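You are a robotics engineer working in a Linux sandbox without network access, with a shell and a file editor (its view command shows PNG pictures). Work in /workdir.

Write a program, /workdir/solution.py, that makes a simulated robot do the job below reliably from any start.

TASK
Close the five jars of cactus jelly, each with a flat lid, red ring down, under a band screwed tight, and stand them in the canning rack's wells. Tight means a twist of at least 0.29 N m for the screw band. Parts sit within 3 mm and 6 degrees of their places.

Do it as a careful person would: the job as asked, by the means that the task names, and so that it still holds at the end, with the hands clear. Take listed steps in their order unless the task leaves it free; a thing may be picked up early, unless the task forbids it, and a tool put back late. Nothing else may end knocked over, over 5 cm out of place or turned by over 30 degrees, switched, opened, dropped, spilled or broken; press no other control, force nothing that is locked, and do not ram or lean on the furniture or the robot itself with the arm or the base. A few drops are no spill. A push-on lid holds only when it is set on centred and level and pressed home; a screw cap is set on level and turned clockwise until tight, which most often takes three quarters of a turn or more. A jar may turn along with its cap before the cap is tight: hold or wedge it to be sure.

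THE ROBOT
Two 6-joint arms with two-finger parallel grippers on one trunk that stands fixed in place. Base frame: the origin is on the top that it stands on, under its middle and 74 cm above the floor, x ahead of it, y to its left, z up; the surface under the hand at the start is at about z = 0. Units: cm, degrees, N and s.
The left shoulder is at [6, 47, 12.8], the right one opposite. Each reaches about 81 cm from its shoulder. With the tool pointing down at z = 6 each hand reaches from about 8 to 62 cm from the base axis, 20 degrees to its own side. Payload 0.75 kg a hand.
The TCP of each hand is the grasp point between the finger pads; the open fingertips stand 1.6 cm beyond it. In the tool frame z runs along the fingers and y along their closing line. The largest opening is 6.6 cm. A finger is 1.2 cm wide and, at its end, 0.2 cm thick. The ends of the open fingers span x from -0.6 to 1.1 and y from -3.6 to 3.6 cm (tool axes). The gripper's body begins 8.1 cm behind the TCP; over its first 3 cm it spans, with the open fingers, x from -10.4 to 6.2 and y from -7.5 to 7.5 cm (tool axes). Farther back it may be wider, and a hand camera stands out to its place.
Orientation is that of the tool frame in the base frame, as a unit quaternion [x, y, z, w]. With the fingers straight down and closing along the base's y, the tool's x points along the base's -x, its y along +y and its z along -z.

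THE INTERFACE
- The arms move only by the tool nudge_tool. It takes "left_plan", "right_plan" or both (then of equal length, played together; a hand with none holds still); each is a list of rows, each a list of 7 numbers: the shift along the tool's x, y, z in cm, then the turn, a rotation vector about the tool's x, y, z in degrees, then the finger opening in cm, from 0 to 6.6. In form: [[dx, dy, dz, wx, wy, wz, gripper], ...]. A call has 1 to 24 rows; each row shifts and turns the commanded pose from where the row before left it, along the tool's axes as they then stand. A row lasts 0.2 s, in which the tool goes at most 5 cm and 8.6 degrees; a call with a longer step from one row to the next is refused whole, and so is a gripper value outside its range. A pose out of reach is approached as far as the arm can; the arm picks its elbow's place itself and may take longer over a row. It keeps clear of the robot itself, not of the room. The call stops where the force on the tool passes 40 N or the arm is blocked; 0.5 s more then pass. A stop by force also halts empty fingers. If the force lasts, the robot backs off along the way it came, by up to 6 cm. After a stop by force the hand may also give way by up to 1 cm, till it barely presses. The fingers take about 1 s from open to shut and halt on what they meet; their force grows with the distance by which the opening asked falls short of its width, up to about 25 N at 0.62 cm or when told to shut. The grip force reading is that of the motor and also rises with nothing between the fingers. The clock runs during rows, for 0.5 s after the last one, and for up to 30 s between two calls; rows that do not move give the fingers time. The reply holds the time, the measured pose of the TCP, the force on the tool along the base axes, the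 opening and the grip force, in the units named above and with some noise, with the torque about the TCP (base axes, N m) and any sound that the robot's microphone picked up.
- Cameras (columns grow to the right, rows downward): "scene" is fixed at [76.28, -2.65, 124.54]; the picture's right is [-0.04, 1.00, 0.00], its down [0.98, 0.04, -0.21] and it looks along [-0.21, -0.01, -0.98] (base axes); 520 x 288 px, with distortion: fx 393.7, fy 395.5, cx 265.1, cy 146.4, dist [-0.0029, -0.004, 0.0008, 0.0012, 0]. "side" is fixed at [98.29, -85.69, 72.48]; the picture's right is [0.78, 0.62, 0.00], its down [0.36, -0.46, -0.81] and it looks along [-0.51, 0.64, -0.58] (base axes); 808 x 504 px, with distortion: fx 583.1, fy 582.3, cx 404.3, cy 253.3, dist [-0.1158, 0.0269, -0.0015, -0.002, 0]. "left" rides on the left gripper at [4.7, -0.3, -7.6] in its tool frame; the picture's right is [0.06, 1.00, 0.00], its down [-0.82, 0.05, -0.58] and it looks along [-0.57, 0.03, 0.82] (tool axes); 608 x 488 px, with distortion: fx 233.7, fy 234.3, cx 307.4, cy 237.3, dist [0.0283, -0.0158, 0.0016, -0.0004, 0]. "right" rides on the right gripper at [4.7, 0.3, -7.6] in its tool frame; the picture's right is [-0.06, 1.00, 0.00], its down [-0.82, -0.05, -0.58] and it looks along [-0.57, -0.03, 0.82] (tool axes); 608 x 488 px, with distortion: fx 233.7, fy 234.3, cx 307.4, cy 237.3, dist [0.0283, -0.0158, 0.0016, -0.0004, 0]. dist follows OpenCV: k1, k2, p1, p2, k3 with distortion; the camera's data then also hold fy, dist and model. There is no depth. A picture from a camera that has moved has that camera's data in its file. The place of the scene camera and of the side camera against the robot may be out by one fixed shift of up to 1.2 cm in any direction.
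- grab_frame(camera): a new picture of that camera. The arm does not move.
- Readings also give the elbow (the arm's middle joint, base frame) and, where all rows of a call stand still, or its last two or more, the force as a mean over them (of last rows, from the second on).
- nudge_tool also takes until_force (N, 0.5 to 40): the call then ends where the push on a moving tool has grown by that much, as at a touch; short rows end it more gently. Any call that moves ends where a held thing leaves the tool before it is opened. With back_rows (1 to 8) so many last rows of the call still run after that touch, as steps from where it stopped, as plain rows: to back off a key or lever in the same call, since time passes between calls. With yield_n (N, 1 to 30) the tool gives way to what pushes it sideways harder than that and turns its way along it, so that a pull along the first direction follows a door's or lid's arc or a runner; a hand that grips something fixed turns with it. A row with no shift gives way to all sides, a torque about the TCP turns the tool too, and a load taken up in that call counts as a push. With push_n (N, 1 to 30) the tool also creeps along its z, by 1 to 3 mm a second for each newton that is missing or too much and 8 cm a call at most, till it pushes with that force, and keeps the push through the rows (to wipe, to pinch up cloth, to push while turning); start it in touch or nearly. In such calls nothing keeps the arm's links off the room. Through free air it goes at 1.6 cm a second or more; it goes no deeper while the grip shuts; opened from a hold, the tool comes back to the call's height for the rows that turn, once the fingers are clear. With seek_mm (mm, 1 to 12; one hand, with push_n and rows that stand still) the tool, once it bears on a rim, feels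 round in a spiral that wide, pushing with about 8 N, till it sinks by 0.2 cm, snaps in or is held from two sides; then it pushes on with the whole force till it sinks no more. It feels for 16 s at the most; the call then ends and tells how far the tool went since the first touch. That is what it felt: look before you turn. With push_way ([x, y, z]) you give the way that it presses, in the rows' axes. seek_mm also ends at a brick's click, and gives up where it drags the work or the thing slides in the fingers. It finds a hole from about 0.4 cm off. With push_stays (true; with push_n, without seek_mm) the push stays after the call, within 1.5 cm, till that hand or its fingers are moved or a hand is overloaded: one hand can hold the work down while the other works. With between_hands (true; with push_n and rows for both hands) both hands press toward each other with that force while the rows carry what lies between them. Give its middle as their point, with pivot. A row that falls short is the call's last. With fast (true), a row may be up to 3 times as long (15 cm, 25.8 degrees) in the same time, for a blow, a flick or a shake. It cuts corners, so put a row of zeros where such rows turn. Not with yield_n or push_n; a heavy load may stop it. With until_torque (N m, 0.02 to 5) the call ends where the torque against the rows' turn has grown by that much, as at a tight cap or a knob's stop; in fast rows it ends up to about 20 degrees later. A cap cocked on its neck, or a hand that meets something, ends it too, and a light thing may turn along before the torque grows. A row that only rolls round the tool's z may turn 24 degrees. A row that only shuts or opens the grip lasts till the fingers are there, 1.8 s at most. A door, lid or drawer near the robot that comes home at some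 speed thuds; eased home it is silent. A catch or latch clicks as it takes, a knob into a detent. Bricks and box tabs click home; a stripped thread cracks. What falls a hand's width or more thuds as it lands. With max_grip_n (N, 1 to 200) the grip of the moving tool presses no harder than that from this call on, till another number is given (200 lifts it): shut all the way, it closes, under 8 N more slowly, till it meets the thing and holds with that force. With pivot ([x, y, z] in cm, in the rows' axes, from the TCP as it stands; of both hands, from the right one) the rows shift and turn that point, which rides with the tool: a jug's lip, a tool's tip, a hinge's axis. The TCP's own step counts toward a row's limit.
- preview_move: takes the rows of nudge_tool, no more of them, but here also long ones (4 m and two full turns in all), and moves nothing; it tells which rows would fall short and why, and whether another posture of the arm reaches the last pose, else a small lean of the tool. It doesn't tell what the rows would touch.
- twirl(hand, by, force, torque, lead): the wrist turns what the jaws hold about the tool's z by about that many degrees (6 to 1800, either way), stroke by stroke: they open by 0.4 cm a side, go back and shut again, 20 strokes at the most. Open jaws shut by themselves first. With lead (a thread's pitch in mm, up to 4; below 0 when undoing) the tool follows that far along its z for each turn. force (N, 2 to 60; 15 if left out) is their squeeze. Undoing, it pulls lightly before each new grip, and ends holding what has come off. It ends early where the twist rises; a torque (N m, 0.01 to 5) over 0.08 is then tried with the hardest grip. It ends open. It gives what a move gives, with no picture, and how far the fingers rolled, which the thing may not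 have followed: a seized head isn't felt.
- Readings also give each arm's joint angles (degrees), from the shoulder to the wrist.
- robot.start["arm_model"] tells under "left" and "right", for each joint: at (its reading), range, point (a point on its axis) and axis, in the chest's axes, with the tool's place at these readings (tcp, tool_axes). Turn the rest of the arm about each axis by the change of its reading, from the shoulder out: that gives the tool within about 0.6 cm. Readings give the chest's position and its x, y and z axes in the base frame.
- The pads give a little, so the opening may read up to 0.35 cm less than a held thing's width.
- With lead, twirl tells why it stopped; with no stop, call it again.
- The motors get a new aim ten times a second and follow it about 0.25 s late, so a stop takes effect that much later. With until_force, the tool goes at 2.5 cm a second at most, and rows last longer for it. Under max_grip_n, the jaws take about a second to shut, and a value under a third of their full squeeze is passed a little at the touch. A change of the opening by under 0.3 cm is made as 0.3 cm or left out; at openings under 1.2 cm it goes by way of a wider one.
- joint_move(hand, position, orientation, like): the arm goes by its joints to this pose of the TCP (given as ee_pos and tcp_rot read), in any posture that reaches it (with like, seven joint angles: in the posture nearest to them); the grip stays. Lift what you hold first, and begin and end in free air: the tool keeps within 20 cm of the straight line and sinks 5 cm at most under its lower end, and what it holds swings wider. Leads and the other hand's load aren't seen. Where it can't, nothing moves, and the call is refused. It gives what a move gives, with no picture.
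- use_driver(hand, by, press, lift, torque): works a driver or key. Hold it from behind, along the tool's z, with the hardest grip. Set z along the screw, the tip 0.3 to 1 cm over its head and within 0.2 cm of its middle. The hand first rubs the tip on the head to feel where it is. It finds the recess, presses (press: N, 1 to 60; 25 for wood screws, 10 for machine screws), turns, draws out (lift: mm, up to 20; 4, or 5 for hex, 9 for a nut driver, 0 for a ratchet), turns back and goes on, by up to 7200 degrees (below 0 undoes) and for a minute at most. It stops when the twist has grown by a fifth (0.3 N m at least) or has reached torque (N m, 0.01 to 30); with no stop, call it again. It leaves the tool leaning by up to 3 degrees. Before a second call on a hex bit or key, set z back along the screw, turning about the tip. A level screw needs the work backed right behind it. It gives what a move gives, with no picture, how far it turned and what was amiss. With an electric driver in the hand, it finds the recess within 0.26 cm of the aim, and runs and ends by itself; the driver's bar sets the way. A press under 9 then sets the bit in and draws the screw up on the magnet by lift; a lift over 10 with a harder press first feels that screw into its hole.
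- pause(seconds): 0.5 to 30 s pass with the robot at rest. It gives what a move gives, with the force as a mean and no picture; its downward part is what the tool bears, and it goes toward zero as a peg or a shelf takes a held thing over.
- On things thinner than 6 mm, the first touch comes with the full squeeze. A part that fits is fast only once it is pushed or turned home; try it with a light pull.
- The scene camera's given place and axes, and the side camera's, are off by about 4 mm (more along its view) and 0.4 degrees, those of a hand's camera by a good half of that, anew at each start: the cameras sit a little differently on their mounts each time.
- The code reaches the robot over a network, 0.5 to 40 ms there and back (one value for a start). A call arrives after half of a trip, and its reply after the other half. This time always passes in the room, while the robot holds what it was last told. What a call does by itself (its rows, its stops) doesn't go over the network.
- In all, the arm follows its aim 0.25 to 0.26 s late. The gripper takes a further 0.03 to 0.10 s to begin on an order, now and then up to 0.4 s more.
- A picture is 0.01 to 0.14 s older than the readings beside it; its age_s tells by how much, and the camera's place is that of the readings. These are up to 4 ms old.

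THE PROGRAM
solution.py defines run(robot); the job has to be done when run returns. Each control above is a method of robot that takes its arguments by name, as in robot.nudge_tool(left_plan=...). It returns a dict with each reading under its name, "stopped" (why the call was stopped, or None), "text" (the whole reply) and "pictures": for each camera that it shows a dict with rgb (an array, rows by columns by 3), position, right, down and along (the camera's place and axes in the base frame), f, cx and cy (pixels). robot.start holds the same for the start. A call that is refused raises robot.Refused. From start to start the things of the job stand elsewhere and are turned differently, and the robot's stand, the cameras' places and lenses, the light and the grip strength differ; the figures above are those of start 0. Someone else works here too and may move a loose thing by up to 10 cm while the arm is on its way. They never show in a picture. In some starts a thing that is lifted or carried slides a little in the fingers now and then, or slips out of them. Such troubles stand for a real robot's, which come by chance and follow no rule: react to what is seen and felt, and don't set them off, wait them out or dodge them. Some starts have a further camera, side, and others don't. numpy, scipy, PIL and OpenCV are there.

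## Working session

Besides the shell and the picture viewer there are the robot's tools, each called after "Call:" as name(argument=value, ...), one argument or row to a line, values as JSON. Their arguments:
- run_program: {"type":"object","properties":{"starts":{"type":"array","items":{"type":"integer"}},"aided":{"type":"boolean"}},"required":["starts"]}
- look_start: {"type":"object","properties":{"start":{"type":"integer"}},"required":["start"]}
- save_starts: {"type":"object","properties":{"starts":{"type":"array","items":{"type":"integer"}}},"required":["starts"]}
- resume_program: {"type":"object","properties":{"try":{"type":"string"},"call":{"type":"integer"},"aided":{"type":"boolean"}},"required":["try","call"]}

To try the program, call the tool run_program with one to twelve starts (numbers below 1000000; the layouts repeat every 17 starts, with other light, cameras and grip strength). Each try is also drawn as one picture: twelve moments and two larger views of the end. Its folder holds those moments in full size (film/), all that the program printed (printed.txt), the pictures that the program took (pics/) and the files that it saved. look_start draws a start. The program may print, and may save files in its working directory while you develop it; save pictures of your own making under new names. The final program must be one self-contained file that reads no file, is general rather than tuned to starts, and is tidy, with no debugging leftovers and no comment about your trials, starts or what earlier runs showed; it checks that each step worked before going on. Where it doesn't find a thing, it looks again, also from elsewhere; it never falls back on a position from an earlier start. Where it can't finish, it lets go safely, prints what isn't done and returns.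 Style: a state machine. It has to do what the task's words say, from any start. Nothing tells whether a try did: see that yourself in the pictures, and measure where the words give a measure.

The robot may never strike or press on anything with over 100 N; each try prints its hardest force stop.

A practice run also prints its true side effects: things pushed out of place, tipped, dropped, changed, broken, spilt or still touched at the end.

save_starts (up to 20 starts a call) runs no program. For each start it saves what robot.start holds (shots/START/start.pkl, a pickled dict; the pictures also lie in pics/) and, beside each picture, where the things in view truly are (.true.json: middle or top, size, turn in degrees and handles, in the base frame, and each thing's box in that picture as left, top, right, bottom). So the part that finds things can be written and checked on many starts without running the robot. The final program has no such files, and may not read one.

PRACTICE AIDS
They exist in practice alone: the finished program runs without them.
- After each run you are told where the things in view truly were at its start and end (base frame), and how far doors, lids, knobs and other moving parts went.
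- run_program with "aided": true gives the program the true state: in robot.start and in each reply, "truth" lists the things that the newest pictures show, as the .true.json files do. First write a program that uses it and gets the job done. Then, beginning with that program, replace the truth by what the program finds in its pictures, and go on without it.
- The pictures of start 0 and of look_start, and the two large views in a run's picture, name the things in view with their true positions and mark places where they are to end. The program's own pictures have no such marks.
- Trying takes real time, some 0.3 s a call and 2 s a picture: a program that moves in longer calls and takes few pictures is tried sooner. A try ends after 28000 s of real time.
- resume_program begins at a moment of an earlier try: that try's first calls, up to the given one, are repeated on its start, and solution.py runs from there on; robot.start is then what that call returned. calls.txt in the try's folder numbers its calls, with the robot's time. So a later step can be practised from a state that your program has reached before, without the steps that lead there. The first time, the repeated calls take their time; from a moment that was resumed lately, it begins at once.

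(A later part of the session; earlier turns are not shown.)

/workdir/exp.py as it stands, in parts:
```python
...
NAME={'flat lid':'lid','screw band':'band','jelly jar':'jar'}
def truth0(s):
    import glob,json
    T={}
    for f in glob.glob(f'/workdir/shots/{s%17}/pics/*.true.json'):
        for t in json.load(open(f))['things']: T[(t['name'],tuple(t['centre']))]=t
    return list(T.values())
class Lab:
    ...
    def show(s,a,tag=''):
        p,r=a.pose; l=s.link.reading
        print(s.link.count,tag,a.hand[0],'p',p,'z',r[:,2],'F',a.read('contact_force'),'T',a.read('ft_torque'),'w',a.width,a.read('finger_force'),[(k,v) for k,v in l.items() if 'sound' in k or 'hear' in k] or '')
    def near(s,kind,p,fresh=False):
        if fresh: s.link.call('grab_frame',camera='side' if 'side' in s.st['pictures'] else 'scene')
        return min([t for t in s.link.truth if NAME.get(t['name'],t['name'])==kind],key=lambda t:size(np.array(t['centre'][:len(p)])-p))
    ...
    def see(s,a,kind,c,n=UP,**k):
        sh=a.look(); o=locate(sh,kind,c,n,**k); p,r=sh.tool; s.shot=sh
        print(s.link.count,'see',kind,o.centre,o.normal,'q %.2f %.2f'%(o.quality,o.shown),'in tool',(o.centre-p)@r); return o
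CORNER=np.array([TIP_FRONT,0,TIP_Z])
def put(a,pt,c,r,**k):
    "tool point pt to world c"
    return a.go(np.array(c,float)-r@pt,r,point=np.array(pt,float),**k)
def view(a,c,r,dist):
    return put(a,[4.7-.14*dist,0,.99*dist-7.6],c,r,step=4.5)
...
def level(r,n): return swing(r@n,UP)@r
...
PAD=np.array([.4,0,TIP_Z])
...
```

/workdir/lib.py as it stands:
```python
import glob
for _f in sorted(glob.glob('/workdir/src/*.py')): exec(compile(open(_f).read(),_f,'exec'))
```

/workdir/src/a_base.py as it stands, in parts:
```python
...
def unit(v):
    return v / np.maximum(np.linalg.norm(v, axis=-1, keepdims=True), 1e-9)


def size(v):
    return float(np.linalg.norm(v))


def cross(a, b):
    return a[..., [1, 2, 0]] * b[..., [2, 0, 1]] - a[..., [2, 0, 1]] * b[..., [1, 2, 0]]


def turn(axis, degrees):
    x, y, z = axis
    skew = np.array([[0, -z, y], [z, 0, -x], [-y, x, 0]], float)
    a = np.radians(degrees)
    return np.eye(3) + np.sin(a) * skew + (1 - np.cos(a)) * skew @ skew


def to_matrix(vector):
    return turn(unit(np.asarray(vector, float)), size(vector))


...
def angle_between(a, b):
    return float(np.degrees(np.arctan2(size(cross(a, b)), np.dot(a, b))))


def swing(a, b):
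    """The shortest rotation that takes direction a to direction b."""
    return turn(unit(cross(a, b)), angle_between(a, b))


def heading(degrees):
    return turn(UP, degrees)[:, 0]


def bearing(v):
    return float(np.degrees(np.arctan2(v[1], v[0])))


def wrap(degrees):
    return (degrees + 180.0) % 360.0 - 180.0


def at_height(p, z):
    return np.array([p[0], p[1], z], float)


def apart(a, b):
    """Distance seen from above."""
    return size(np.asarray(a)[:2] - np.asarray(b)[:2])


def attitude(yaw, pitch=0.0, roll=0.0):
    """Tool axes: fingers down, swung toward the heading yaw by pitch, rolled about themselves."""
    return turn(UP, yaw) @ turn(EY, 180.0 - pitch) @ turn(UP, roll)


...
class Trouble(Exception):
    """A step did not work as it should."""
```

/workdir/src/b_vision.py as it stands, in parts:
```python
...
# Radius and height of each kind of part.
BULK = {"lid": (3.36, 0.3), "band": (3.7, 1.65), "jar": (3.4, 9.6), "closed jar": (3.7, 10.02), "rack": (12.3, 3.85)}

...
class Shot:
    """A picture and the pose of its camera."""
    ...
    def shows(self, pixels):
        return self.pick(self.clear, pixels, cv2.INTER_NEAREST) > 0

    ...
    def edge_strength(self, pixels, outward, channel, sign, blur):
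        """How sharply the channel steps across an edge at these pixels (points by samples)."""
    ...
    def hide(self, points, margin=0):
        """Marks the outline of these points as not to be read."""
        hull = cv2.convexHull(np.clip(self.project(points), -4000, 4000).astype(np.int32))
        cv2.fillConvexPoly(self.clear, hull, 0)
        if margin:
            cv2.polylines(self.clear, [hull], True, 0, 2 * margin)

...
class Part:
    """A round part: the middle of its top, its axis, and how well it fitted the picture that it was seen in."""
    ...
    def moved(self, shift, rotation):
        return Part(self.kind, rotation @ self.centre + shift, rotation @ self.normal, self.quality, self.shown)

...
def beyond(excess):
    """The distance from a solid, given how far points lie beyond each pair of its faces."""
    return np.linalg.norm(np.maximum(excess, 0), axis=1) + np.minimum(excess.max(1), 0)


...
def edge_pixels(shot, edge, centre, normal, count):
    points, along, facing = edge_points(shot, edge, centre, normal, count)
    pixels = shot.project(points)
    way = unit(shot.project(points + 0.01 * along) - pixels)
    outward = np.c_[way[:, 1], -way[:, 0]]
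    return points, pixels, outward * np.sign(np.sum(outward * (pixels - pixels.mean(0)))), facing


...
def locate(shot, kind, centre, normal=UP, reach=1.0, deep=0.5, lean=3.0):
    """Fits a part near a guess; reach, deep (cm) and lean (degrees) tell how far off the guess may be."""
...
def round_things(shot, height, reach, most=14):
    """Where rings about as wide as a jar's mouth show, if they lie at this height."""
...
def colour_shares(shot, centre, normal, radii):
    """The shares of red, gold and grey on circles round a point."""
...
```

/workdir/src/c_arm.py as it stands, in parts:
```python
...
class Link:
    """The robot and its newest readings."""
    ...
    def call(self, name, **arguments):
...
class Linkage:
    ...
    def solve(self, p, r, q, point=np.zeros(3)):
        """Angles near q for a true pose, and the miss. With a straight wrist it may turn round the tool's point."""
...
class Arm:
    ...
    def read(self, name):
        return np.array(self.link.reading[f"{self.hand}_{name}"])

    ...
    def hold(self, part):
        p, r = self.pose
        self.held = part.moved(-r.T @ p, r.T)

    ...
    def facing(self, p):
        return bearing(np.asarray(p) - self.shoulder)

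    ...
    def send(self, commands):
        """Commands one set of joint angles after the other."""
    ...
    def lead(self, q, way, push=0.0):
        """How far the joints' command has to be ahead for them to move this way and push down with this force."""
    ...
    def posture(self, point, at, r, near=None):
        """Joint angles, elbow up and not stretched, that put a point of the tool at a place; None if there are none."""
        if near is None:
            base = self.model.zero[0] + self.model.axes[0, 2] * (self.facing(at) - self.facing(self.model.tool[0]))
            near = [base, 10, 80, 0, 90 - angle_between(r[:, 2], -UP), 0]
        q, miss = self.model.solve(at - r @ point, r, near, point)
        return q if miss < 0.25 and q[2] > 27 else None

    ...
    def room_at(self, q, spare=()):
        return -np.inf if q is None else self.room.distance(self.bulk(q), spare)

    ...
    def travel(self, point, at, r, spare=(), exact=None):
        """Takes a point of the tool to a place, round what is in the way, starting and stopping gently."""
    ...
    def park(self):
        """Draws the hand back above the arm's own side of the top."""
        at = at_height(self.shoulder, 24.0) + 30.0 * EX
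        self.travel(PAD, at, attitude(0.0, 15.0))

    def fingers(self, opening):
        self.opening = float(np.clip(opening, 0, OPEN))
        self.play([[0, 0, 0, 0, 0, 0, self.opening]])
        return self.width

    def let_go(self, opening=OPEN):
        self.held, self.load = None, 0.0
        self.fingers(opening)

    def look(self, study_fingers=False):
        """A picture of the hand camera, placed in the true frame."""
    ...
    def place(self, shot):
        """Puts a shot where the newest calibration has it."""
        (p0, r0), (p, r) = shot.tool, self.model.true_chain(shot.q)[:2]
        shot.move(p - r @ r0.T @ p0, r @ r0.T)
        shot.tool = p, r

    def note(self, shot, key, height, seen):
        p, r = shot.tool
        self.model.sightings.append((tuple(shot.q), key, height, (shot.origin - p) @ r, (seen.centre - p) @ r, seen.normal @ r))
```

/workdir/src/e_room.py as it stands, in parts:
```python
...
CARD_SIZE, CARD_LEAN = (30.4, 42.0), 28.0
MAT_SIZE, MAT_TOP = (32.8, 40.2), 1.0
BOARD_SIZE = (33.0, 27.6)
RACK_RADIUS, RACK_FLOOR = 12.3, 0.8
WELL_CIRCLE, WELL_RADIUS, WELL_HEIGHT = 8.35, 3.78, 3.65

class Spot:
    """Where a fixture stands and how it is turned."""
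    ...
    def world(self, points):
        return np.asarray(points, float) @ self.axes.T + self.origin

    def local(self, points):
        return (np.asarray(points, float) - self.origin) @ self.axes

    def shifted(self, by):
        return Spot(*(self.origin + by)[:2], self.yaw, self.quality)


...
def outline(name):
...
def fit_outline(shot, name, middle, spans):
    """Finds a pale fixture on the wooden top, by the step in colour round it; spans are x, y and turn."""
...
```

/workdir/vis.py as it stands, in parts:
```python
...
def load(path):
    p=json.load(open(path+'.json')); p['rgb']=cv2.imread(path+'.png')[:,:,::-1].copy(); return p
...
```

```bash
cd /workdir; python3 - <<'E'
p='src/e_room.py'; s=open(p).read()
s=s.replace('''    def shifted(self, by):
        return Spot(*(self.origin + by)[:2], self.yaw, self.quality)
''','''    def inside(self, point, extent):
        """How far a point lies inside the fixture's edge."""
        return float(np.min(np.array(extent) / 2 - np.abs(self.local(point)[:2])))
''')
s+='''

def wells_of(rack):
    return [rack.world(WELL_CIRCLE * heading(72.0 * k) + WELL_HEIGHT * UP) for k in range(WELLS)]


def find_rack(shot, guess, span):
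    """The rack's place by its plate, and its turn by its rings; of the five like turns, the nearest to the guess."""
    x, y = fit_outline(shot, "rack", (*guess.origin[:2], 0.0), (span, span, 0.0)).origin[:2]
    shifts = np.array(list(itertools.product(range(-6, 7, 2), repeat=2)))

    def rings_show(rack):
        drawn = [edge_pixels(shot, edge, well, UP, 40)[1:3] for well in wells_of(rack) for edge in EDGES["well"]]
        pixels, outward = np.concatenate(drawn, axis=1)
        strength = np.maximum(shot.edge_strength(pixels[:, None] + shifts, outward, GREY, 0, 1.4), 0)
        return np.sum(shot.shows(pixels[:, None] + shifts) * strength / (strength + 4), 0).max()

    return max((Spot(x, y, guess.yaw + yaw) for yaw in np.arange(-36, 36, 1.5)), key=rings_show)


def wells_in(shot, rack, numbers=range(WELLS)):
    """The rings that a picture shows well, by their numbers."""
    seen = {k: locate(shot, "well", wells_of(rack)[k], UP, 0.8, 0.5, 1.0) for k in numbers}
    return {k: well for k, well in seen.items() if well.quality > 0.38 and well.shown > 0.5}


def rack_through(centres, weights, guess):
    """The rack whose wells lie nearest to these centres; a single well leaves its turn as guessed."""
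    numbers = list(centres)
    given = np.array([centres[k][:2] for k in numbers])

    def misfit(x):
        gaps = (np.array(wells_of(Spot(*x)))[numbers, :2] - given) * np.array(weights)[:, None]
        return np.r_[gaps.ravel(), 0.02 * (x[2] - guess.yaw)]

    return Spot(*least_squares(misfit, [*guess.origin[:2], guess.yaw], loss="soft_l1", f_scale=0.06).x)


class Room:
    """The fixtures and the loose parts as they were last seen."""

    def __init__(self, scene):
        self.parts = []
        self.fit(scene)

    def fit(self, scene):
        self.card = fit_outline(scene, "card", (28, -5, 0), (14, 16, 24))
        self.mat = fit_outline(scene, "mat", (52, 28, 0), (14, 14, 15))
        self.board = fit_outline(scene, "board", (52, -40, 0), (14, 14, 15))
        self.rack = fit_outline(scene, "rack", (50, -5, 0), (20, 20, 0))

    def floor(self, point):
        """The height of the surface under a point."""
        if max(self.mat.inside(point, MAT_SIZE), self.board.inside(point, BOARD_SIZE)) > 0:
            return MAT_TOP
        return RACK_FLOOR if apart(point, self.rack.origin) < RACK_RADIUS else 0.0

    def distance(self, points, spare=()):
        """The least distance of these points from the card, the rack and the parts, but for the spared ones."""
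        half = np.array([*CARD_SIZE, 6.0]) / 2
        gaps = [beyond(np.abs(self.card.local(points) @ turn(EY, 90 - CARD_LEAN) + half * [1, 0, 1]) - half)]
        gaps += [part.distance(points) for part in self.parts if part not in spare]
        if self.rack not in spare:
            gaps.append(Part("rack", at_height(self.rack.origin, BULK["rack"][1])).distance(points))
        return float(np.min(gaps))

    def hide_card(self, shot):
        """Its drawings of bands and jars are not to be taken for parts."""
        points = self.card.world(box((-CARD_SIZE[0], 0), np.array([-0.5, 0.5]) * CARD_SIZE[1], (0, 0)) @ turn(EY, 90 - CARD_LEAN).T)
        ahead = points[unit(points - shot.origin) @ shot.axes[2] > 0.45]
        if len(ahead) > 2:
            shot.hide(ahead, 2)

    def of_kind(self, *kinds):
        return [part for part in self.parts if part.kind in kinds]

    def forget(self, *parts):
        self.parts = [part for part in self.parts if part not in parts]

    def learn(self, part):
        """Takes note of a part, in place of whatever was known to be there."""
        self.forget(*[known for known in self.parts if apart(known.centre + known.foot, part.centre + part.foot) < 2 * 3.5])
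        self.parts.append(part)
        return part
'''
s=s.replace("WELL_CIRCLE, WELL_RADIUS, WELL_HEIGHT = 8.35, 3.78, 3.65","WELLS, WELL_CIRCLE, WELL_HEIGHT = 5, 8.33, 3.65")
open(p,'w').write(s)
E
cat > src/d_find.py <<'E'


# ---------------------------------------------------------------- finding the parts

USUAL_TOP = {"lid": 2.58, "band": 2.65, "jar": 10.6}


def kind_by_colour(shot, centre, normal=UP):
    red, _, grey = colour_shares(shot, centre, normal, [0.6, 1.4, 2.1])
    _, gold_rim, grey_rim = colour_shares(shot, centre, normal, [3.0, 3.2, 3.4])
    if gold_rim > 0.35:
        return "band"
    if red > 0.15:
        return "jar"
    return "lid" if min(grey, grey_rim) > 0.5 else None


def parts_in(shot, kinds, height, rough=False):
    """The parts of these kinds that a picture shows with their tops near a height. Rough, while its tilt is unknown."""
    found = []
    for centre, score in zip(*round_things(shot, height, 36)):
        kind, distance = kind_by_colour(shot, centre), size(centre - shot.origin)
        if score > 0.45 and kind in kinds:
            part = locate(shot, kind, centre, UP, 1.0, 0.1 * distance if rough else 1.6, 8.0)
            if part.quality > 0.35 and part.shown > 0.4:
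                found.append(part)
    return found


def on_plane(shot, point, height):
    """Where the line of sight through a point meets a level plane."""
    way = point - shot.origin
    return shot.origin + way * (height - shot.origin[2]) / way[2]


def adjust(arm, shots, kinds):
    """Calibrates an arm by pictures of the parts as they lie."""
    places = {}
    for rough in (True, False):
        arm.model.sightings = []
        for shot in shots:
            arm.place(shot)
            for part in parts_in(shot, kinds, USUAL_TOP[kinds[0]], rough):
                at = on_plane(shot, part.centre, USUAL_TOP[part.kind])
                near = [key for key in places if key[0] == part.kind and apart(places[key], at) < 4.5]
                if part.shown > 0.6 and size(at - shot.origin) < (33 if rough else 38):
                    arm.note(shot, near[0] if near else (part.kind, at.tobytes()), USUAL_TOP[part.kind], part)
            if rough and arm.model.sightings:
                places = arm.model.calibrate()
    if len(arm.model.sightings) < 6:
        raise Trouble(f"the {arm.hand} camera sees too few parts to be calibrated")
    arm.model.calibrate()
E
cat > src/f_job.py <<'E'


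# ---------------------------------------------------------------- the job

JAR_HEIGHT, CLOSED_HEIGHT = BULK["jar"][1], BULK["closed jar"][1]
JAR_WEIGHT = 4.0
NECK_GRIP = 1.4  # below the mouth
BODY_GRIP, BODY_CHORD, BODY_PITCH = 6.4, 0.78, 68.0  # above the foot, short of the axis, and the hand's lean
PRESS_POINT, PRESS_OPENING = np.array([0.2, 0.0, TIP_Z]), 6.25
# Views for calibration: ahead, aside, distance, pitch, roll and yaw.
VIEWS = [(-6, -6, 28, 0, 0, 0), (-4, 6, 26, 0, 60, 0), (0, 0, 24, 5, 130, 0), (0, -3, 24, 10, 60, 0), (8, 0, 26, 30, 0, 0),
         (0, -3, 24, 15, -60, 0), (-2, 2, 24, 5, -130, 0), (-3, -2, 22, 22, -55, 35), (-2, -3, 22, 28, 0, -30)]


class Grip:
    """Where a point of the tool goes, counted from the top of a part, and how the tool is turned."""

    def __init__(self, point, offset, r):
        self.point, self.offset, self.r = point, offset, r
        self.ahead = cross(r[:, 1], UP)


def lid_grips(yaw):
    """A lid is wider than the hand opens, so the fingers' corners take it just short of its middle."""
    for off, pitch in itertools.product((0, 20, -20, 40, -40), (20, 28, 36, 43)):
        yield Grip(CORNER, -0.5 * heading(yaw + off) - 0.6 * UP, attitude(yaw + off, pitch))


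def band_grips(yaw, normal):
    """A band is pinched by its wall."""
    for off, pitch, side in itertools.product((0, 25, -25, 50, -50), (15, 3, 27), (1, -1)):
        r = swing(UP, normal) @ attitude(yaw + off, pitch)
        yield Grip(PAD, -side * 3.25 * r[:, 1] - (0.55 - 0.5 * np.sin(pitch * RADIAN)) * normal, r)


def neck_grip(yaw, pitch):
    return Grip(PAD, -NECK_GRIP * UP, attitude(yaw, pitch))


def body_grip(yaw):
    """A closed jar is wider than the hand opens, too."""
    return Grip(CORNER, (BODY_GRIP - CLOSED_HEIGHT) * UP - BODY_CHORD * heading(yaw), attitude(yaw, BODY_PITCH))


def levelled(r, held):
    """The tool's axes, turned so that what it holds is level."""
    return swing(r @ held.normal, UP) @ r


def seen_well(part):
    return part.quality > 0.4 and part.shown > 0.3


class Job:
    """The states of the job. Each does one step, checks it, and gives the state that comes next."""

    def __init__(self, robot):
        self.link, self.room = Link(robot), Room(Shot(robot.start["pictures"]["scene"]))
        self.left, self.right = (Arm(self.link, hand, self.room) for hand in ("left", "right"))
        self.station = None  # the spot of the mat where the jars are closed
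        self.work, self.tight = None, False  # the jar that stands there
        self.stowed = {}  # the closed jars, by their wells

    # ------------------------------------------------------------ looking

    def scene(self):
        return Shot(self.link.call("grab_frame", camera="scene")["pictures"]["scene"])

    def domain(self, arm):
        """The fixture that an arm takes its parts from, and their kinds."""
        return (self.room.mat, ("lid", "band")) if arm is self.left else (self.room.board, ("jar",))

    def notice(self, arm, shot):
        """Takes note of the loose parts that a picture shows near by."""
        kinds = self.domain(arm)[1]
        self.room.hide_card(shot)
        found = parts_in(shot, kinds, USUAL_TOP[kinds[0]])
        taken = [jar for jar in (self.work, *self.stowed.values()) if jar]
        return [self.room.learn(part) for part in found if size(part.centre - shot.origin) < 40 and part.shown > 0.55
                and all(apart(part.centre, jar.centre) > 6 for jar in taken)]

    def loose(self, kind):
        return [part for part in self.room.of_kind(kind) if part is not self.work]

    def search(self, arm, kind, count):
        """Looks over an arm's side of the top, from place after place, till enough parts of a kind are known."""
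        fixture, kinds = self.domain(arm)
        for ahead, aside in ((0, 0), (8, -9), (8, 9), (-10, 9), (-10, -9), (0, -22), (0, 22)):
            if len(self.loose(kind)) >= count:
                return
            self.notice(arm, arm.view(fixture.world([ahead, aside, USUAL_TOP[kinds[0]]]), 22, 15))

    def calibrate(self, arm):
        """Learns the errors of an arm's readings, and brings it into the scene camera's frame by the rack."""
        room, (fixture, kinds) = self.room, self.domain(arm)
        axes = turn(UP, arm.facing(fixture.origin))
        middle = at_height(arm.shoulder, USUAL_TOP[kinds[0]]) + min(apart(arm.shoulder, fixture.origin), 45) * axes[:, 0]
        shots = [arm.view(middle + axes @ [ahead, aside, 0], *pose, study_fingers=True) for ahead, aside, *pose in VIEWS]
        for shot in shots:
            room.hide_card(shot)
        adjust(arm, shots, kinds)
        rack = room.rack
        for distance, pitch in ((24, 25), (20, 46)) if arm is self.right else ((25, 35),):
            shot = arm.view(at_height(rack.origin, WELL_HEIGHT), distance, pitch)
            rack = find_rack(shot, rack, 4.0)
            for k, well in wells_in(shot, rack).items():
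                arm.note(shot, ("well", k), WELL_HEIGHT, well)
        places = arm.model.calibrate()
        wells = {key[1]: at for key, at in places.items() if key[0] == "well"}
        if len(wells) < 3:
            raise Trouble("the rack's wells are not seen")
        rack = rack_through(wells, np.ones(len(wells)), rack)
        shift = room.rack.origin - rack.origin
        arm.model.error[6:9] += shift
        room.rack = Spot(*room.rack.origin[:2], rack.yaw)
        for key, at in places.items():
            if key[0] in kinds:
                room.learn(Part(key[0], at + shift))
        log("calibrated", arm.hand, len(arm.model.sightings), arm.model.error, arm.model.fitness, len(wells), rack.yaw)  # DEV

    def examine(self, arm, shot, part):
        """Finds a part again in a picture from close by. Where it is gone, notes what is seen instead."""
        found = locate(shot, part.kind, part.centre, part.normal, 2.5, 1.5, 8.0)
        self.room.forget(part)
        tell(self, "examine", found)  # DEV
        if seen_well(found) and kind_by_colour(shot, found.centre, found.normal) in (part.kind, None):
            return self.room.learn(found)
        self.notice(arm, shot)
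        raise Trouble(f"the {part.kind} is not where it was")

    def check_hold(self, arm):
        """Measures how a part sits in the fingers; gives the picture, with the part masked."""
        shot, guess = arm.look(), arm.carried
        found = locate(shot, guess.kind, guess.centre, guess.normal, 1.2, 0.8, 10.0)
        log("hold", found.kind, "q %.2f %.2f" % (found.quality, found.shown), "moved", found.centre - guess.centre, "%.1f" % angle_between(found.normal, guess.normal), "w", arm.width)  # DEV
        tell(self, "hold", found)  # DEV
        if not seen_well(found):
            raise Trouble(f"the {guess.kind} does not sit in the fingers as it should")
        p, r = shot.tool
        arm.held = found.moved(-r.T @ p, r.T)
        shot.hide(found.outline(), 4)
        return shot

    # ------------------------------------------------------------ planning

    def room_for(self, arm, part, grip, spare=(), back=0.0):
        """How much room an arm has in a grip, and on the last bit of the way to it."""
        at = part.centre + grip.offset
        return min(arm.room_at(arm.posture(grip.point, at + way * (UP - grip.ahead), grip.r), (part, *spare)) for way in {0.0, back})

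    def best_grip(self, arm, parts, grips, spare=()):
        """The first of these parts and its grips that has enough room, or else the one with the most."""
        tried = []
        for part in parts:
            for grip in grips(part):
                tried.append((self.room_for(arm, part, grip, spare, 3.0), part, grip))
                if tried[-1][0] > 0.75 * BERTH:
                    return part, grip
        gap, part, grip = max(tried, key=lambda option: option[0], default=(-1, None, None))
        if gap < 0:
            raise Trouble(f"the {arm.hand} hand has no room to take the next part" if tried else "a part is missing")
        return part, grip

    def jar_in(self, well):
        return Part("closed jar", at_height(wells_of(self.room.rack)[well], RACK_FLOOR + CLOSED_HEIGHT))

    def room_round(self, jar, others):
        """How much room the right hand has at a closed jar, if these others stand about."""
        arm, known = self.right, self.room.parts
        self.room.parts = others
        gap = self.room_for(arm, jar, body_grip(arm.facing(jar.centre)), (self.room.rack,), 2.0)
        self.room.parts = known
        return gap

    def next_well(self):
        """The free well that has room now and, once it is filled, is least in the way."""
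        free = [k for k in range(WELLS) if k not in self.stowed]
        standing = self.loose("jar") + list(self.stowed.values())

        def merit(k):
            jar = self.jar_in(k)
            later = [self.jar_in(other) for other in free if other != k]
            if later:
                later.append(Part("closed jar", self.station + CLOSED_HEIGHT * UP))
            gaps = [self.room_round(jar, standing)] + [self.room_round(other, [jar]) + 0.5 for other in later]
            return min(BERTH, *gaps) + 0.01 * apart(jar.centre, self.right.shoulder)

        return max(free, key=merit)

    def station_merit(self, spot):
        jar = Part("closed jar", spot + CLOSED_HEIGHT * UP)
        neck = neck_grip(self.right.facing(spot), 45)
        if self.right.posture(PAD, jar.centre + 2 * UP, neck.r) is None or \
                self.left.posture(PAD, jar.centre + 7 * UP, attitude(self.left.facing(spot))) is None:
            return -np.inf
        wells = sorted(map(self.jar_in, range(WELLS)), key=lambda other: apart(other.centre, self.right.shoulder))
        gap = self.room_round(jar, wells[1:])
        to_lids = min(apart(lid.centre, spot) - 9.5 for lid in self.room.of_kind("lid"))
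        bands = sum(apart(band.centre, spot) < 8.5 for band in self.room.of_kind("band"))
        return min(gap, to_lids + BERTH, 1.5 * BERTH) - 0.6 * bands + 0.2 * min(self.room.mat.inside(spot, MAT_SIZE), 6.0)

    def free_spot(self, arm, fixture, extent, away_from):
        """The spot of a fixture with the most room round it."""
        spots = fixture.world(box(*np.outer(np.array(extent) / 2 - 4.6, [-1, 1]), (MAT_TOP, MAT_TOP)))
        others = [part.centre for part in self.room.parts] + away_from
        return max(spots, key=lambda spot: min(11.0, *(apart(spot, at) for at in others)) - 0.03 * abs(apart(spot, arm.shoulder) - 42))

    # ------------------------------------------------------------ getting ready

    def survey(self):
        for arm in (self.right, self.left):
            arm.park()
        self.room.fit(self.scene())
        for arm in (self.left, self.right):
            self.calibrate(arm)
            for kind in self.domain(arm)[1]:
                self.search(arm, kind, WELLS)
            arm.park()
        return self.choose_station

    def choose_station(self):
        """The jars are closed near the corner of the mat that both hands reach; the mat keeps them from turning."""
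        corner = np.array([4.8, 4.8, 0.0]) - np.array([*MAT_SIZE, 0.0]) / 2
        spots = [self.room.mat.world(corner + [x, y, MAT_TOP]) for x in np.arange(0, 7, 1.2) for y in np.arange(0, 8, 1.2)]
        self.station = max(spots, key=self.station_merit)
        log("station", self.station, self.station_merit(self.station), [(p.kind, p.centre.round()) for p in self.room.parts])  # DEV
        return self.next_jar

    def next_jar(self):
        if len(self.stowed) == WELLS:
            return self.finish
        for band in self.loose("band"):
            if apart(band.centre, self.station) < 8.5:
                return partial(self.take_band, band, self.put_band_aside)
        return self.take_jar

    def put_band_aside(self):
        arm = self.left
        spot = self.free_spot(arm, self.room.mat, MAT_SIZE, [self.station, self.station + 2 * EY])
        top, r = spot + BULK["band"][1] * UP, self.carrying_attitude(arm, spot)
        arm.travel(arm.held.centre, top + 3 * UP, r)
        arm.put(arm.held.centre, top + 0.1 * UP, step=0.7)
        arm.let_go(2.2)
        arm.shift(4 * UP)
        self.room.learn(Part("band", top))
        return self.next_jar

    # ------------------------------------------------------------ the open jar

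    def take_jar(self):
        arm = self.right
        self.left.park()
        self.search(arm, "jar", 1)
        pitches = [pitch for pitch in (40, 45, 35, 50) if arm.posture(
            PAD, self.station + 11 * UP, attitude(arm.facing(self.station), pitch)) is not None]
        jars = sorted(self.loose("jar"), key=lambda jar: apart(jar.centre, self.room.rack.origin))
        jar, grip = self.best_grip(arm, jars, lambda jar: (neck_grip(arm.facing(jar.centre), pitch) for pitch in pitches))
        jar = self.examine(arm, arm.view(jar.centre, 16, 22), jar)
        at = jar.centre + grip.offset
        arm.travel(PAD, at - 3 * grip.ahead + 3 * UP, grip.r)
        arm.put(PAD, at - 2 * grip.ahead, step=1.0, exact=0.06)
        arm.look()  # DEV
        arm.put(PAD, at, step=0.5)
        if not 6.1 < arm.fingers(5.6) < 6.56:
            raise Trouble("the fingers have missed the jar's neck")
        self.room.forget(jar)
        arm.hold(Part("jar", jar.centre))
        arm.load = JAR_WEIGHT
        arm.shift(3 * UP, step=1.0)
        arm.look()  # DEV
        return self.bring_jar

    def carrying_attitude(self, arm, place):
        """The tool's axes for setting down what it holds: level, and from the side that has room."""
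        r = levelled(arm.pose[1], arm.held)
        yaw = arm.facing(place) - bearing(cross(r[:, 1], UP))
        top = place + (BULK[arm.held.kind][1] + 1.0) * UP
        options = [turn(UP, yaw + off) @ r for off in (0, 20, -20, 40, -40)]
        return max(options, key=lambda r: min(arm.room_at(arm.posture(arm.held.centre, top, r), [self.work]), 0.0))

    def bring_jar(self):
        arm = self.right
        top, r = self.station + JAR_HEIGHT * UP, self.carrying_attitude(arm, self.station)
        ahead = heading(arm.facing(top))
        arm.travel(arm.held.centre, top + 3 * UP, r)
        arm.look()  # DEV
        arm.put(arm.held.centre, top + 0.6 * UP, step=0.8, exact=0.15)
        arm.put(arm.held.centre, top - 0.25 * UP, step=0.25, learn=False)
        arm.load = 0.0
        arm.shift(0.1 * UP, learn=False)
        arm.let_go()
        arm.shift(-2.5 * ahead, step=0.6, learn=False)
        arm.shift(3 * (UP - ahead))
        self.work, self.tight = self.room.learn(Part("jar", top)), False
        arm.park()
        return self.inspect_station

    # ------------------------------------------------------------ closing it

    def inspect_station(self):
        """Sees how far the jar at the station has got, and whether the last part sits right."""
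        arm, jar = self.left, self.work
        arm.fingers(OPEN)
        shot = arm.view(jar.centre, 14, 20)
        tops = parts_in(shot, ("jar", "lid", "band"), jar.centre[2] + 0.4)
        tops = [top for top in tops if apart(top.centre, jar.centre) < 12 and abs(top.centre[2] - jar.centre[2]) < 2.5]
        if not tops:
            raise Trouble("the jar is not seen at the station")
        top = min(tops, key=lambda top: apart(top.centre, jar.centre))
        off, rise = apart(top.centre, jar.centre), top.centre[2] - jar.centre[2]
        log("station shows", top.kind, "off %.2f rise %.2f lean %.1f" % (off, rise, top.lean))  # DEV
        tell(self, "top", top)  # DEV
        if top.kind == "jar":
            jar.centre = top.centre
            return self.take_lid
        if top.kind == "lid":
            return self.take_band if off < 0.3 and top.lean < 4 else partial(self.take_lid, top)
        if top.lean > 6 or off > 0.8:
            return partial(self.take_band, top)
        jar.centre = at_height(top.centre, jar.centre[2])
        return self.take_closed_jar if self.tight and rise < 0.75 else partial(self.tighten, top)

    def choose(self, kind, part, grips):
        """The given part, or else the loose one nearest to the station, and a grip on it."""
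        if part is None:
            self.search(self.left, kind, 1)
        parts = [part] if part else sorted(self.loose(kind), key=lambda part: apart(part.centre, self.station))
        on_jar = [self.work] if part and self.work and apart(part.centre, self.work.centre) < 4 else []
        return *self.best_grip(self.left, parts, grips, on_jar), on_jar

    def take_lid(self, lid=None):
        arm = self.left
        lid, grip, spare = self.choose("lid", lid, lambda lid: lid_grips(arm.facing(lid.centre)))
        arm.travel(CORNER, lid.centre - 1.5 * grip.ahead + 3.4 * UP, grip.r)
        lid = self.examine(arm, arm.look(), lid)
        arm.put(CORNER, lid.centre + grip.offset - 1.2 * grip.ahead, step=1.2, exact=0.07)
        lid = self.examine(arm, arm.look(), lid)
        arm.put(CORNER, lid.centre + grip.offset, step=0.4, exact=0.1)
        if not 6.0 < arm.fingers(5.7) < 6.56:
            raise Trouble("the fingers have missed the lid")
        self.room.forget(lid)
        arm.hold(lid)
        arm.shift(3 * UP, step=1.0)
        self.check_hold(arm)
        return self.set_lid

    def over_jar(self, kind, height):
        """Brings the held part's top to a height over the jar, which shows a top of this kind; gives that top."""
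        arm, top = self.left, self.work.centre
        r = self.carrying_attitude(arm, top)
        arm.travel(arm.held.centre, top + (height + 3.0) * UP + 1.5 * cross(r[:, 1], UP), r, exact=0.2)
        found = locate(self.check_hold(arm), kind, top, UP, 1.0, 0.4, 2.0)
        log("under it", found.centre - top, "q %.2f %.2f" % (found.quality, found.shown))  # DEV
        if not seen_well(found):
            raise Trouble("the jar is not where it was")
        top = at_height(found.centre, top[2])
        arm.put(arm.held.centre, top + (height + 1.0) * UP, levelled(arm.aim[1], arm.held), step=1.0, exact=0.06)
        arm.put(arm.held.centre, top + height * UP, step=0.35, exact=0.06)

    def set_lid(self):
        arm = self.left
        self.over_jar("jar", 0.45)
        arm.let_go()
        arm.shift(-1.2 * cross(arm.aim[1][:, 1], UP), step=0.4, learn=False)
        arm.shift(3 * UP)
        return self.inspect_station

    def take_band(self, band=None, then=None):
        arm = self.left
        arm.fingers(OPEN)
        band, grip, spare = self.choose("band", band, lambda band: band_grips(arm.facing(band.centre), band.normal))
        arm.travel(CORNER, band.centre + 4.5 * UP + grip.ahead, grip.r)
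        band = self.examine(arm, arm.look(), band)
        arm.opening = 2.6
        band, grip = self.best_grip(arm, [band], lambda band: band_grips(arm.facing(band.centre), band.normal), spare)
        arm.travel(PAD, band.centre + grip.offset + 2 * band.normal, grip.r, (band, *spare), exact=0.12)
        arm.put(PAD, band.centre + grip.offset, step=0.6, exact=0.08)
        if not 0.4 < arm.fingers(0.0) < 1.3:
            raise Trouble("the fingers have missed the band's wall")
        self.room.forget(band)
        arm.hold(band)
        arm.shift(3 * UP, step=1.0)
        self.check_hold(arm)
        return then or self.set_band

    def set_band(self):
        arm = self.left
        self.over_jar("lid", 1.2)
        arm.let_go(2.0)
        arm.shift(3 * UP, step=1.0)
        self.tight = False
        return self.inspect_station

    def tighten(self, band):
        """One stroke of the wrist, with the fingertips pressed on the band's flange."""
        self.tight = Stroke(self.left, band, self.work).run()
        return self.inspect_station

    # ------------------------------------------------------------ standing it in the rack

    def take_closed_jar(self):
        arm, well = self.right, self.next_well()
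        self.left.park()
        self.check_rack(well)
        band = locate(arm.view(self.work.centre, 17, 40), "band", self.work.centre + (CLOSED_HEIGHT - JAR_HEIGHT) * UP, UP, 2.5, 0.8, 2.0)
        tell(self, "closed", band)  # DEV
        if not seen_well(band):
            raise Trouble("the closed jar is not where it was")
        jar, grip = Part("closed jar", band.centre), body_grip(arm.facing(band.centre))
        at, aside = jar.centre + grip.offset, grip.r[:, 1]
        arm.travel(CORNER, at - 3.5 * grip.ahead + 2 * UP, grip.r, [self.work])
        arm.put(CORNER, at - 1.5 * grip.ahead, step=1.0, exact=0.08)
        seen = locate(arm.look(), "closed jar", jar.centre, UP, 0.8, 0.5, 2.0); log("side", seen.centre - jar.centre, seen.normal, seen.quality, seen.shown)  # DEV
        arm.put(CORNER, at, step=0.3)
        edge, tip = jar.foot + BULK["jar"][0] * grip.ahead, turn(aside, 8.0)
        arm.put(CORNER, edge + tip @ (at - edge), step=0.25, learn=False)
        if not 6.4 < arm.fingers(5.7) < 6.6:
            log("w", arm.width)  # DEV
            raise Trouble("the fingers have missed the closed jar")
        self.room.forget(self.work)
        arm.hold(jar.moved(edge - tip @ edge, tip))
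        arm.load = JAR_WEIGHT
        arm.shift(0.8 * UP, step=0.4)
        self.check_hold(arm)
        self.work = None
        return partial(self.stow, well)

    def check_rack(self, well):
        """Measures the rack from where the hand will come to this well."""
        arm, room = self.right, self.room
        shot = arm.view(wells_of(room.rack)[well], 19, 35)
        for jar in self.stowed.values():
            shot.hide(jar.outline(), 3)
        wells = wells_in(shot, room.rack, [k for k in range(WELLS) if k not in self.stowed])
        if well not in wells:
            raise Trouble("the well is not seen")
        before = wells_of(room.rack)[well]  # DEV
        room.rack = rack_through({k: ring.centre for k, ring in wells.items()},
                                 [ring.quality * (2 if k == well else 1) for k, ring in wells.items()], room.rack)
        log("well", well, wells_of(room.rack)[well], "moved", wells_of(room.rack)[well] - before, "own", wells[well].centre - wells_of(room.rack)[well], {k: round(w.quality, 2) for k, w in wells.items()})  # DEV

    def stow(self, well):
        """The jar goes into its ring leaning as it hangs, and is righted as it sinks."""
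        arm, ring = self.right, wells_of(self.room.rack)[well]
        ahead = heading(arm.facing(ring))

        def pose(depth, lean):
            axis = turn(cross(UP, ahead), lean) @ UP
            r = attitude(arm.facing(ring), 60.0)
            return arm.held.foot, ring - depth * axis, swing(r @ arm.held.normal, axis) @ r

        upright = angle_between(arm.held.normal, [0, 0, -1])
        lean = max(upright - 70.0, 0.0)
        log("relative", upright, "lean", lean)  # DEV
        arm.travel(*pose(-4.0, max(lean, 11.0)))
        self.check_hold(arm)
        arm.put(*pose(-1.2, max(lean, 8.0)), step=0.8, exact=0.07)
        arm.look(); tell(self, "over", arm.carried, True)  # DEV
        arm.put(*pose(1.0, max(lean, 8.0)), step=0.4, learn=False)
        tell(self, "in", arm.carried, True); log("F", arm.read("contact_force"))  # DEV
        arm.put(*pose(2.4, lean), step=0.4, spin_step=2.0, learn=False)
        arm.load = 0.0
        arm.put(*pose(2.8, lean), step=0.3, learn=False)
        tell(self, "down", arm.carried, True); log("F", arm.read("contact_force"))  # DEV
        arm.let_go()
        arm.shift(-1.0 * ahead - 0.3 * UP, step=0.3, learn=False)
        arm.shift(-2.0 * ahead + 1.0 * UP, step=0.7)
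        self.stowed[well] = self.room.learn(self.jar_in(well))
        return partial(self.inspect_well, well)

    def inspect_well(self, well):
        jar = self.stowed[well]
        band = locate(self.right.view(jar.centre, 15, 30), "band", jar.centre, UP, 2.0, 1.5, 8.0)
        log("in well", well, band.centre - jar.centre, "lean %.1f q %.2f" % (band.lean, band.quality))  # DEV
        tell(self, "stowed", band)  # DEV
        return self.next_jar

    # ------------------------------------------------------------ the end, and troubles

    def finish(self):
        for arm in (self.right, self.left):
            arm.park()
        return None

    def recover(self, trouble):
        print("Trouble:", trouble)
        return None


class Stroke:
    """Turns a band by friction: the open fingertips press on its flange while the wrist rolls."""

    FIRST, LAST = -162.0, 160.0

    def __init__(self, arm, band, jar):
        self.arm, self.centre, self.yaw, self.jar = arm, band.centre, arm.facing(band.centre), jar
        self.roll, self.force, self.shift, self.tilt = self.FIRST, 0.0, np.zeros(3), np.zeros(3)

    def command(self, roll, force):
        arm, r = self.arm, to_matrix(self.tilt) @ attitude(self.yaw, 0.0, roll)
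        near = arm.q + np.eye(6)[5] * (self.roll - roll) * np.sign(arm.model.axes[5, 2])
        q = arm.model.solve(self.centre + self.shift - r @ PRESS_POINT, r, near, PRESS_POINT)[0]
        return q + arm.lead(q, np.array([0, 1, 1, 0, 0, 0]) * min(force / 4, 1), force)

    def step(self, by, force):
        """Rolls on, then trims the pose by what is felt. Gives the twist against the roll."""
        arm, count = self.arm, max(2, int(abs(by) / 8) + 1)
        commands = [self.command(self.roll + by * k / count, self.force + (force - self.force) * k / count) for k in range(1, count + 1)]
        arm.send(commands + commands[-1:] * 3)
        self.roll, self.force = self.roll + by, force
        (p, r), torque = arm.pose, arm.read("ft_torque")
        self.miss = p + r @ PRESS_POINT - self.centre
        self.tilt += 0.3 * r[:, 0] * (torque @ r[:, 0])
        self.shift = np.r_[self.shift[:2] - 0.3 * self.miss[:2], self.miss[2]]
        log("  roll %4d %2d" % (self.roll, force), "e", self.miss, "F", arm.read("contact_force"), "T", torque @ r, angles(self))  # DEV
        return -float(torque @ r[:, 2])

    def run(self):
        """Tells whether the band is tight."""
        arm = self.arm
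        arm.travel(PRESS_POINT, self.centre + 4 * UP, attitude(self.yaw, 0.0, self.FIRST - 6))
        arm.put(PRESS_POINT, self.centre + 3 * UP, attitude(self.yaw, 0.0, self.FIRST), spin_step=3.0, exact=0.15)
        idle = -float(arm.read("ft_torque") @ arm.pose[1][:, 2])
        band = locate(arm.look(), "band", self.centre, UP, 1.0, 0.5, 3.0)
        log("idle", idle, "band", band.centre - self.centre, band.quality)  # DEV
        if not seen_well(band):
            raise Trouble("the band is not where it was")
        self.centre = band.centre
        arm.fingers(PRESS_OPENING)
        arm.put(PRESS_POINT, self.centre + 0.6 * UP, step=0.8, exact=0.05)
        arm.put(PRESS_POINT, self.centre, step=0.2, learn=False)
        self.step(0, 8)
        self.step(0, 18)
        twists = []
        while self.roll < self.LAST and size(self.miss[:2]) < 0.4 and len(twists) < 9:
            twist = self.step(min(10 if twists else 30, self.LAST - self.roll), 28 if twists else 18) - idle
            if twists or twist > 0.14:
                twists.append(twist)
        self.step(0, 0)
        arm.put(PRESS_POINT, self.centre + 3 * UP, attitude(self.yaw, 0.0, self.roll), step=1.0)
        log("twists", np.array(twists))  # DEV
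        return len(twists) >= 7 and np.median(twists[-5:]) > 0.26


def run(robot):
    job = Job(robot)
    state = job.survey
    job, state = resumed(robot, job, state)  # DEV
    while state:
        checkpoint(job, state)  # DEV
        try:
            state = state()
        except Trouble as trouble:
            state = job.recover(trouble)
E
cat > src/z_dev.py <<'E'
import pickle, time, glob as _glob  # DEV
np.set_printoptions(precision=2, suppress=True, linewidth=200)  # DEV
RESUME, STOP, T0, LINK, SHOTS = None, None, time.time(), [None], []  # DEV
NAMES = {"lid": "flat lid", "band": "screw band", "jar": "jelly jar", "closed jar": "screw band"}  # DEV
def log(*a): print(LINK[0].count if LINK[0] else 0, *a)  # DEV
def keep(arm, shot):  # DEV
    SHOTS.append((arm.link.count, arm.hand, shot.origin, shot.axes, shot.tool, shot.q, arm.width, shot.focal, shot.middle, shot.dist, arm.held and (arm.held.kind, arm.held.centre, arm.held.normal)))  # DEV
    pickle.dump(SHOTS, open("shots.pkl", "wb"))  # DEV
def nearest_true(link, name, at):  # DEV
    return min([t for t in link.truth or [] if t["name"] == name], key=lambda t: size(np.array(t["centre"]) - at), default=None)  # DEV
def tell(job, tag, part, fresh=False):  # DEV
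    text = ""  # DEV
    if fresh and job.link.truth: job.scene()  # DEV
    mid = part.centre - part.normal * {"lid": 0.18, "band": 0.83, "jar": 4.8, "closed jar": 0.83}[part.kind]  # DEV
    t = nearest_true(job.link, NAMES[part.kind], mid)  # DEV
    if t: text = "| true %s d %s tilt %s" % (t["centre"], mid - t["centre"], t["tilt"])  # DEV
    log(tag, part.kind, part.centre, "lean %.1f q %.2f %.2f" % (part.lean, part.quality, part.shown), text)  # DEV
def angles(stroke): return ""  # DEV
def checkpoint(job, state):  # DEV
    LINK[0] = job.link  # DEV
    name = getattr(state, "func", state).__name__  # DEV
    log("==", name, "t %.0f real %.0f" % (job.link.reading["t"], time.time() - T0))  # DEV
    robot, reading = job.link.robot, job.link.reading  # DEV
    job.link.robot, job.link.reading = None, {k: v for k, v in reading.items() if k != "pictures"}  # DEV
    known = [a.known for a in (job.left, job.right)]  # DEV
    job.left.known = job.right.known = (None, None)  # DEV
    pickle.dump((job, state), open("state_%d.pkl" % job.link.count, "wb"))  # DEV
    job.link.robot, job.link.reading = robot, reading  # DEV
    if STOP and STOP(job, name): raise SystemExit  # DEV
def resumed(robot, job, state):  # DEV
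    if RESUME:  # DEV
        job, state = pickle.load(open(_glob.glob("/workdir/runs/%s*/state_%d.pkl" % RESUME)[0], "rb"))  # DEV
        job.link.robot, job.link.truth = robot, robot.start.get("truth")  # DEV
    return job, state  # DEV
E
cat > t16.py <<'E'
from lib import *
from exp import truth0,NAME
import sys
F=pickle.load(open('w/fix.pkl','rb'))
class Rob: pass
def make(s):
    r=Rob(); r.start=pickle.load(open(f'/workdir/shots/{s}/start.pkl','rb')); j=Job(r)
    for k,v in F[s].items(): setattr(j.room,k,Spot(*v))
    T=truth0(s); rk=[t for t in T if 'rack' in t['name']][0]; j.room.rack=Spot(*rk['centre'][:2],180+((rk['yaw']+45)%90-45))
    for t in T:
        k=NAME.get(t['name'])
        if k and t['tilt']<45: j.room.learn(Part(k,at_height(t['centre'],USUAL_TOP[k])))
    return j
if __name__=='__main__':
  for s in map(int,sys.argv[1:] or range(17)):
    j=make(s); t=time.time(); L,R=j.left,j.right
    log=lambda *a:None
    j.choose_station(); st=j.station
    out='%d station %s in %.1f m %.1f dL %.0f dR %.0f bands %d'%(s,st[:2].round(1),j.room.mat.inside(st,MAT_SIZE),j.station_merit(st),apart(st,L.shoulder),apart(st,R.shoulder),sum(apart(b.centre,st)<8.5 for b in j.loose('band')))
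    for b in j.loose('band'):
        if apart(b.centre,st)<8.5:
            j.room.forget(b); sp=j.free_spot(L,j.room.mat,MAT_SIZE,[st,st+2*EY]); out+=' aside %.1f'%min(apart(sp,p.centre) for p in j.room.parts); j.room.learn(Part('band',at_height(sp,2.65)))
    print(out); out='   '
    for n in range(5):
        pitches=[p for p in (40,45,35,50) if R.posture(PAD,st+11*UP,attitude(R.facing(st),p)) is not None]
        jars=sorted(j.loose('jar'),key=lambda jar:apart(jar.centre,j.room.rack.origin))
        def d(arm,p,g): return '%.0f/%.0f:%.1f'%(angle_between(g.r[:,2],-UP),wrap(bearing(g.ahead)-arm.facing(p.centre)),j.room_for(arm,p,g,(),3.))
        if jars:
            jar,g=j.best_grip(R,jars,lambda jar:(neck_grip(R.facing(jar.centre),p) for p in pitches)); out+='J'+d(R,jar,g); j.room.forget(jar)
        j.work=j.room.learn(Part('jar',st+9.6*UP))
        p,g,_=j.choose('lid',None,lambda l:lid_grips(L.facing(l.centre))); out+=' L'+d(L,p,g); j.room.forget(p)
        p,g,_=j.choose('band',None,lambda l:band_grips(L.facing(l.centre),UP)); out+=' B'+d(L,p,g); j.room.forget(p)
        k=j.next_well(); others=j.loose('jar')+list(j.stowed.values())
        out+=' S%.1f W%.0f:%.1f | '%(j.room_round(Part('closed jar',st+10*UP),others),(j.room.rack.yaw+72*k)%360,j.room_round(j.jar_in(k),others))
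        j.room.forget(j.work); j.work=None; j.stowed[k]=j.room.learn(j.jar_in(k))
    print(out,'%.1fs'%(time.time()-t))
E
sed -i 's/^def put(a,pt/def put_(a,pt/' exp.py; python3 t16.py
```

```text
0 station [36.76 18.58  1.  ] 0.6710044523337845 [('jar', array([ 61., -47.,  11.])), ('lid', array([59., 17.,  3.])), ('jar', array([ 56., -28.,  11.])), ('lid', array([59., 27.,  3.])), ('jar', array([ 46., -31.,  11.])), ('lid', array([59., 38.,  3.])), ('lid', array([60., 48.,  3.])), ('jar', array([ 35., -35.,  11.])), ('lid', array([48., 22.,  3.])), ('band', array([37., 17.,  3.])), ('band', array([36., 28.,  3.])), ('band', array([37., 38.,  3.])), ('band', array([33., 51.,  3.])), ('band', array([48., 44.,  3.]))]
0 station [36.8 18.6] in 4.8 m 0.7 dL 42 dR 72 bands 1 aside 10.4
   J45/0:7.8 L20/0:1.9 B15/0:1.7 S2.9 W38:12.0 | J45/0:7.4 L20/0:2.1 B15/0:1.7 S2.9 W326:4.3 | J45/0:9.3 L20/0:2.6 B15/0:5.4 S2.9 W110:3.3 | J45/0:25.9 L20/0:3.7 B15/0:9.0 S0.3 W182:2.3 |  L43/-40:1.5 B15/0:18.5 S0.3 W254:2.2 |  2.0s
0 station [41.73 13.73  1.  ] 3.1174483787195686 [('jar', array([ 48., -53.,  11.])), ('lid', array([63., 11.,  3.])), ('jar', array([ 63., -47.,  11.])), ('lid', array([63., 21.,  3.])), ('jar', array([ 52., -40.,  11.])), ('lid', array([64., 32.,  3.])), ('jar', array([ 38., -54.,  11.])), ('lid', array([64., 42.,  3.])), ('jar', array([ 36., -38.,  11.])), ('lid', array([52., 16.,  3.])), ('band', array([39.,  9.,  3.])), ('band', array([36., 21.,  3.])), ('band', array([42., 32.,  3.])), ('band', array([42., 48.,  3.])), ('band', array([53., 37.,  3.]))]
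1 station [41.7 13.7] in 6.0 m 3.1 dL 49 dR 70 bands 1 aside 9.8
   J40/0:2.3 L28/0:1.6 B15/0:3.1 S3.6 W36:9.1 | J40/0:3.9 L20/0:2.0 B15/0:5.3 S3.6 W108:3.6 | J40/0:3.8 L20/0:1.7 B15/25:1.6 S2.5 W324:3.9 | J40/0:1.9 L20/0:3.6 B15/0:7.4 S2.5 W180:2.2 | J40/0:12.2 L43/-40:0.4 B15/0:19.5 S2.5 W252:1.1 |  1.7s
0 station [44.25 13.83  1.  ] 3.6 [('jar', array([ 68., -49.,  11.])), ('lid', array([66., 12.,  3.])), ('jar', array([ 58., -35.,  11.])), ('lid', array([65., 23.,  3.])), ('jar', array([ 40., -53.,  11.])), ('lid', array([65., 33.,  3.])), ('jar', array([ 39., -42.,  11.])), ('lid', array([64., 43.,  3.])), ('jar', array([ 47., -31.,  11.])), ('lid', array([54., 17.,  3.])), ('band', array([44., 11.,  3.])), ('band', array([43., 26.,  3.])), ('band', array([53., 26.,  3.])), ('band', array([39., 44.,  3.])), ('band', array([54., 38.,  3.]))]
2 station [44.2 13.8] in 6.0 m 3.6 dL 51 dR 72 bands 1 aside 8.8
   J45/0:2.1 L28/0:1.6 B15/0:2.8 S3.5 W39:12.9 | J45/0:5.2 L20/0:2.0 B15/-25:2.7 S3.5 W327:3.7 | J45/0:2.4 L20/0:2.2 B15/0:3.9 S3.5 W111:3.9 | J45/0:10.9 L20/0:3.5 B15/0:8.4 S3.5 W255:6.8 | J45/0:21.4 L43/-40:0.4 B15/0:16.3 S3.5 W183:0.9 |  1.8s
0 station [37.64 18.13  1.  ] 3.5787780139263585 [('jar', array([ 51., -49.,  11.])), ('lid', array([59., 18.,  3.])), ('jar', array([ 62., -28.,  11.])), ('lid', array([59., 28.,  3.])), ('jar', array([ 61., -47.,  11.])), ('lid', array([58., 39.,  3.])), ('jar', array([ 34., -26.,  11.])), ('lid', array([58., 49.,  3.])), ('jar', array([ 46., -23.,  11.])), ('lid', array([48., 23.,  3.])), ('band', array([37., 17.,  3.])), ('band', array([34., 27.,  3.])), ('band', array([36., 38.,  3.])), ('band', array([33., 48.,  3.])), ('band', array([47., 43.,  3.]))]
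3 station [37.6 18.1] in 6.0 m 3.6 dL 43 dR 72 bands 1 aside 9.8
   J45/0:4.0 L20/0:1.9 B15/0:2.2 S3.0 W39:5.1 | J45/0:3.9 L20/0:2.0 B15/0:4.1 S3.0 W111:3.6 | J45/0:7.6 L20/0:1.8 B15/25:1.7 S3.0 W327:4.0 | J45/0:6.8 L20/0:3.7 B15/0:7.8 S3.0 W183:5.3 | J45/0:24.8 L43/-40:1.4 B15/0:15.8 S3.0 W255:1.3 |  1.8s
0 station [40.95 14.81  1.  ] 0.313838308974159 [('jar', array([ 50., -29.,  11.])), ('lid', array([62., 10.,  3.])), ('jar', array([ 43., -48.,  11.])), ('lid', array([62., 21.,  3.])), ('jar', array([ 67., -29.,  11.])), ('lid', array([63., 31.,  3.])), ('lid', array([63., 42.,  3.])), ('jar', array([ 40., -30.,  11.])), ('lid', array([51., 16.,  3.])), ('band', array([40., 11.,  3.])), ('band', array([43., 21.,  3.])), ('band', array([41., 32.,  3.])), ('band', array([39., 44.,  3.])), ('band', array([52., 47.,  3.]))]
4 station [41.  14.8] in 6.0 m 0.3 dL 48 dR 71 bands 2 aside 11.1 aside 9.4Traceback (most recent call last):
  File "/workdir/t16.py", line 31, in <module>
    p,g,_=j.choose('lid',None,lambda l:lid_grips(L.facing(l.centre))); out+=' L'+d(L,p,g); j.room.forget(p)
          ~~~~~~~~^^^^^^^^^^^^^^^^^^^^^^^^^^^^^^^^^^^^^^^^^^^^^^^^^^^
  File "/workdir/src/f_job.py", line 329, in choose
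    return *self.best_grip(self.left, parts, grips, on_jar), on_jar
            ~~~~~~~~~~~~~~^^^^^^^^^^^^^^^^^^^^^^^^^^^^^^^^^
  File "/workdir/src/f_job.py", line 161, in best_grip
    raise Trouble(f"the {arm.hand} hand has no room to take the next part" if tried else "a part is missing")
lib.Trouble: the left hand has no room to take the next part
```

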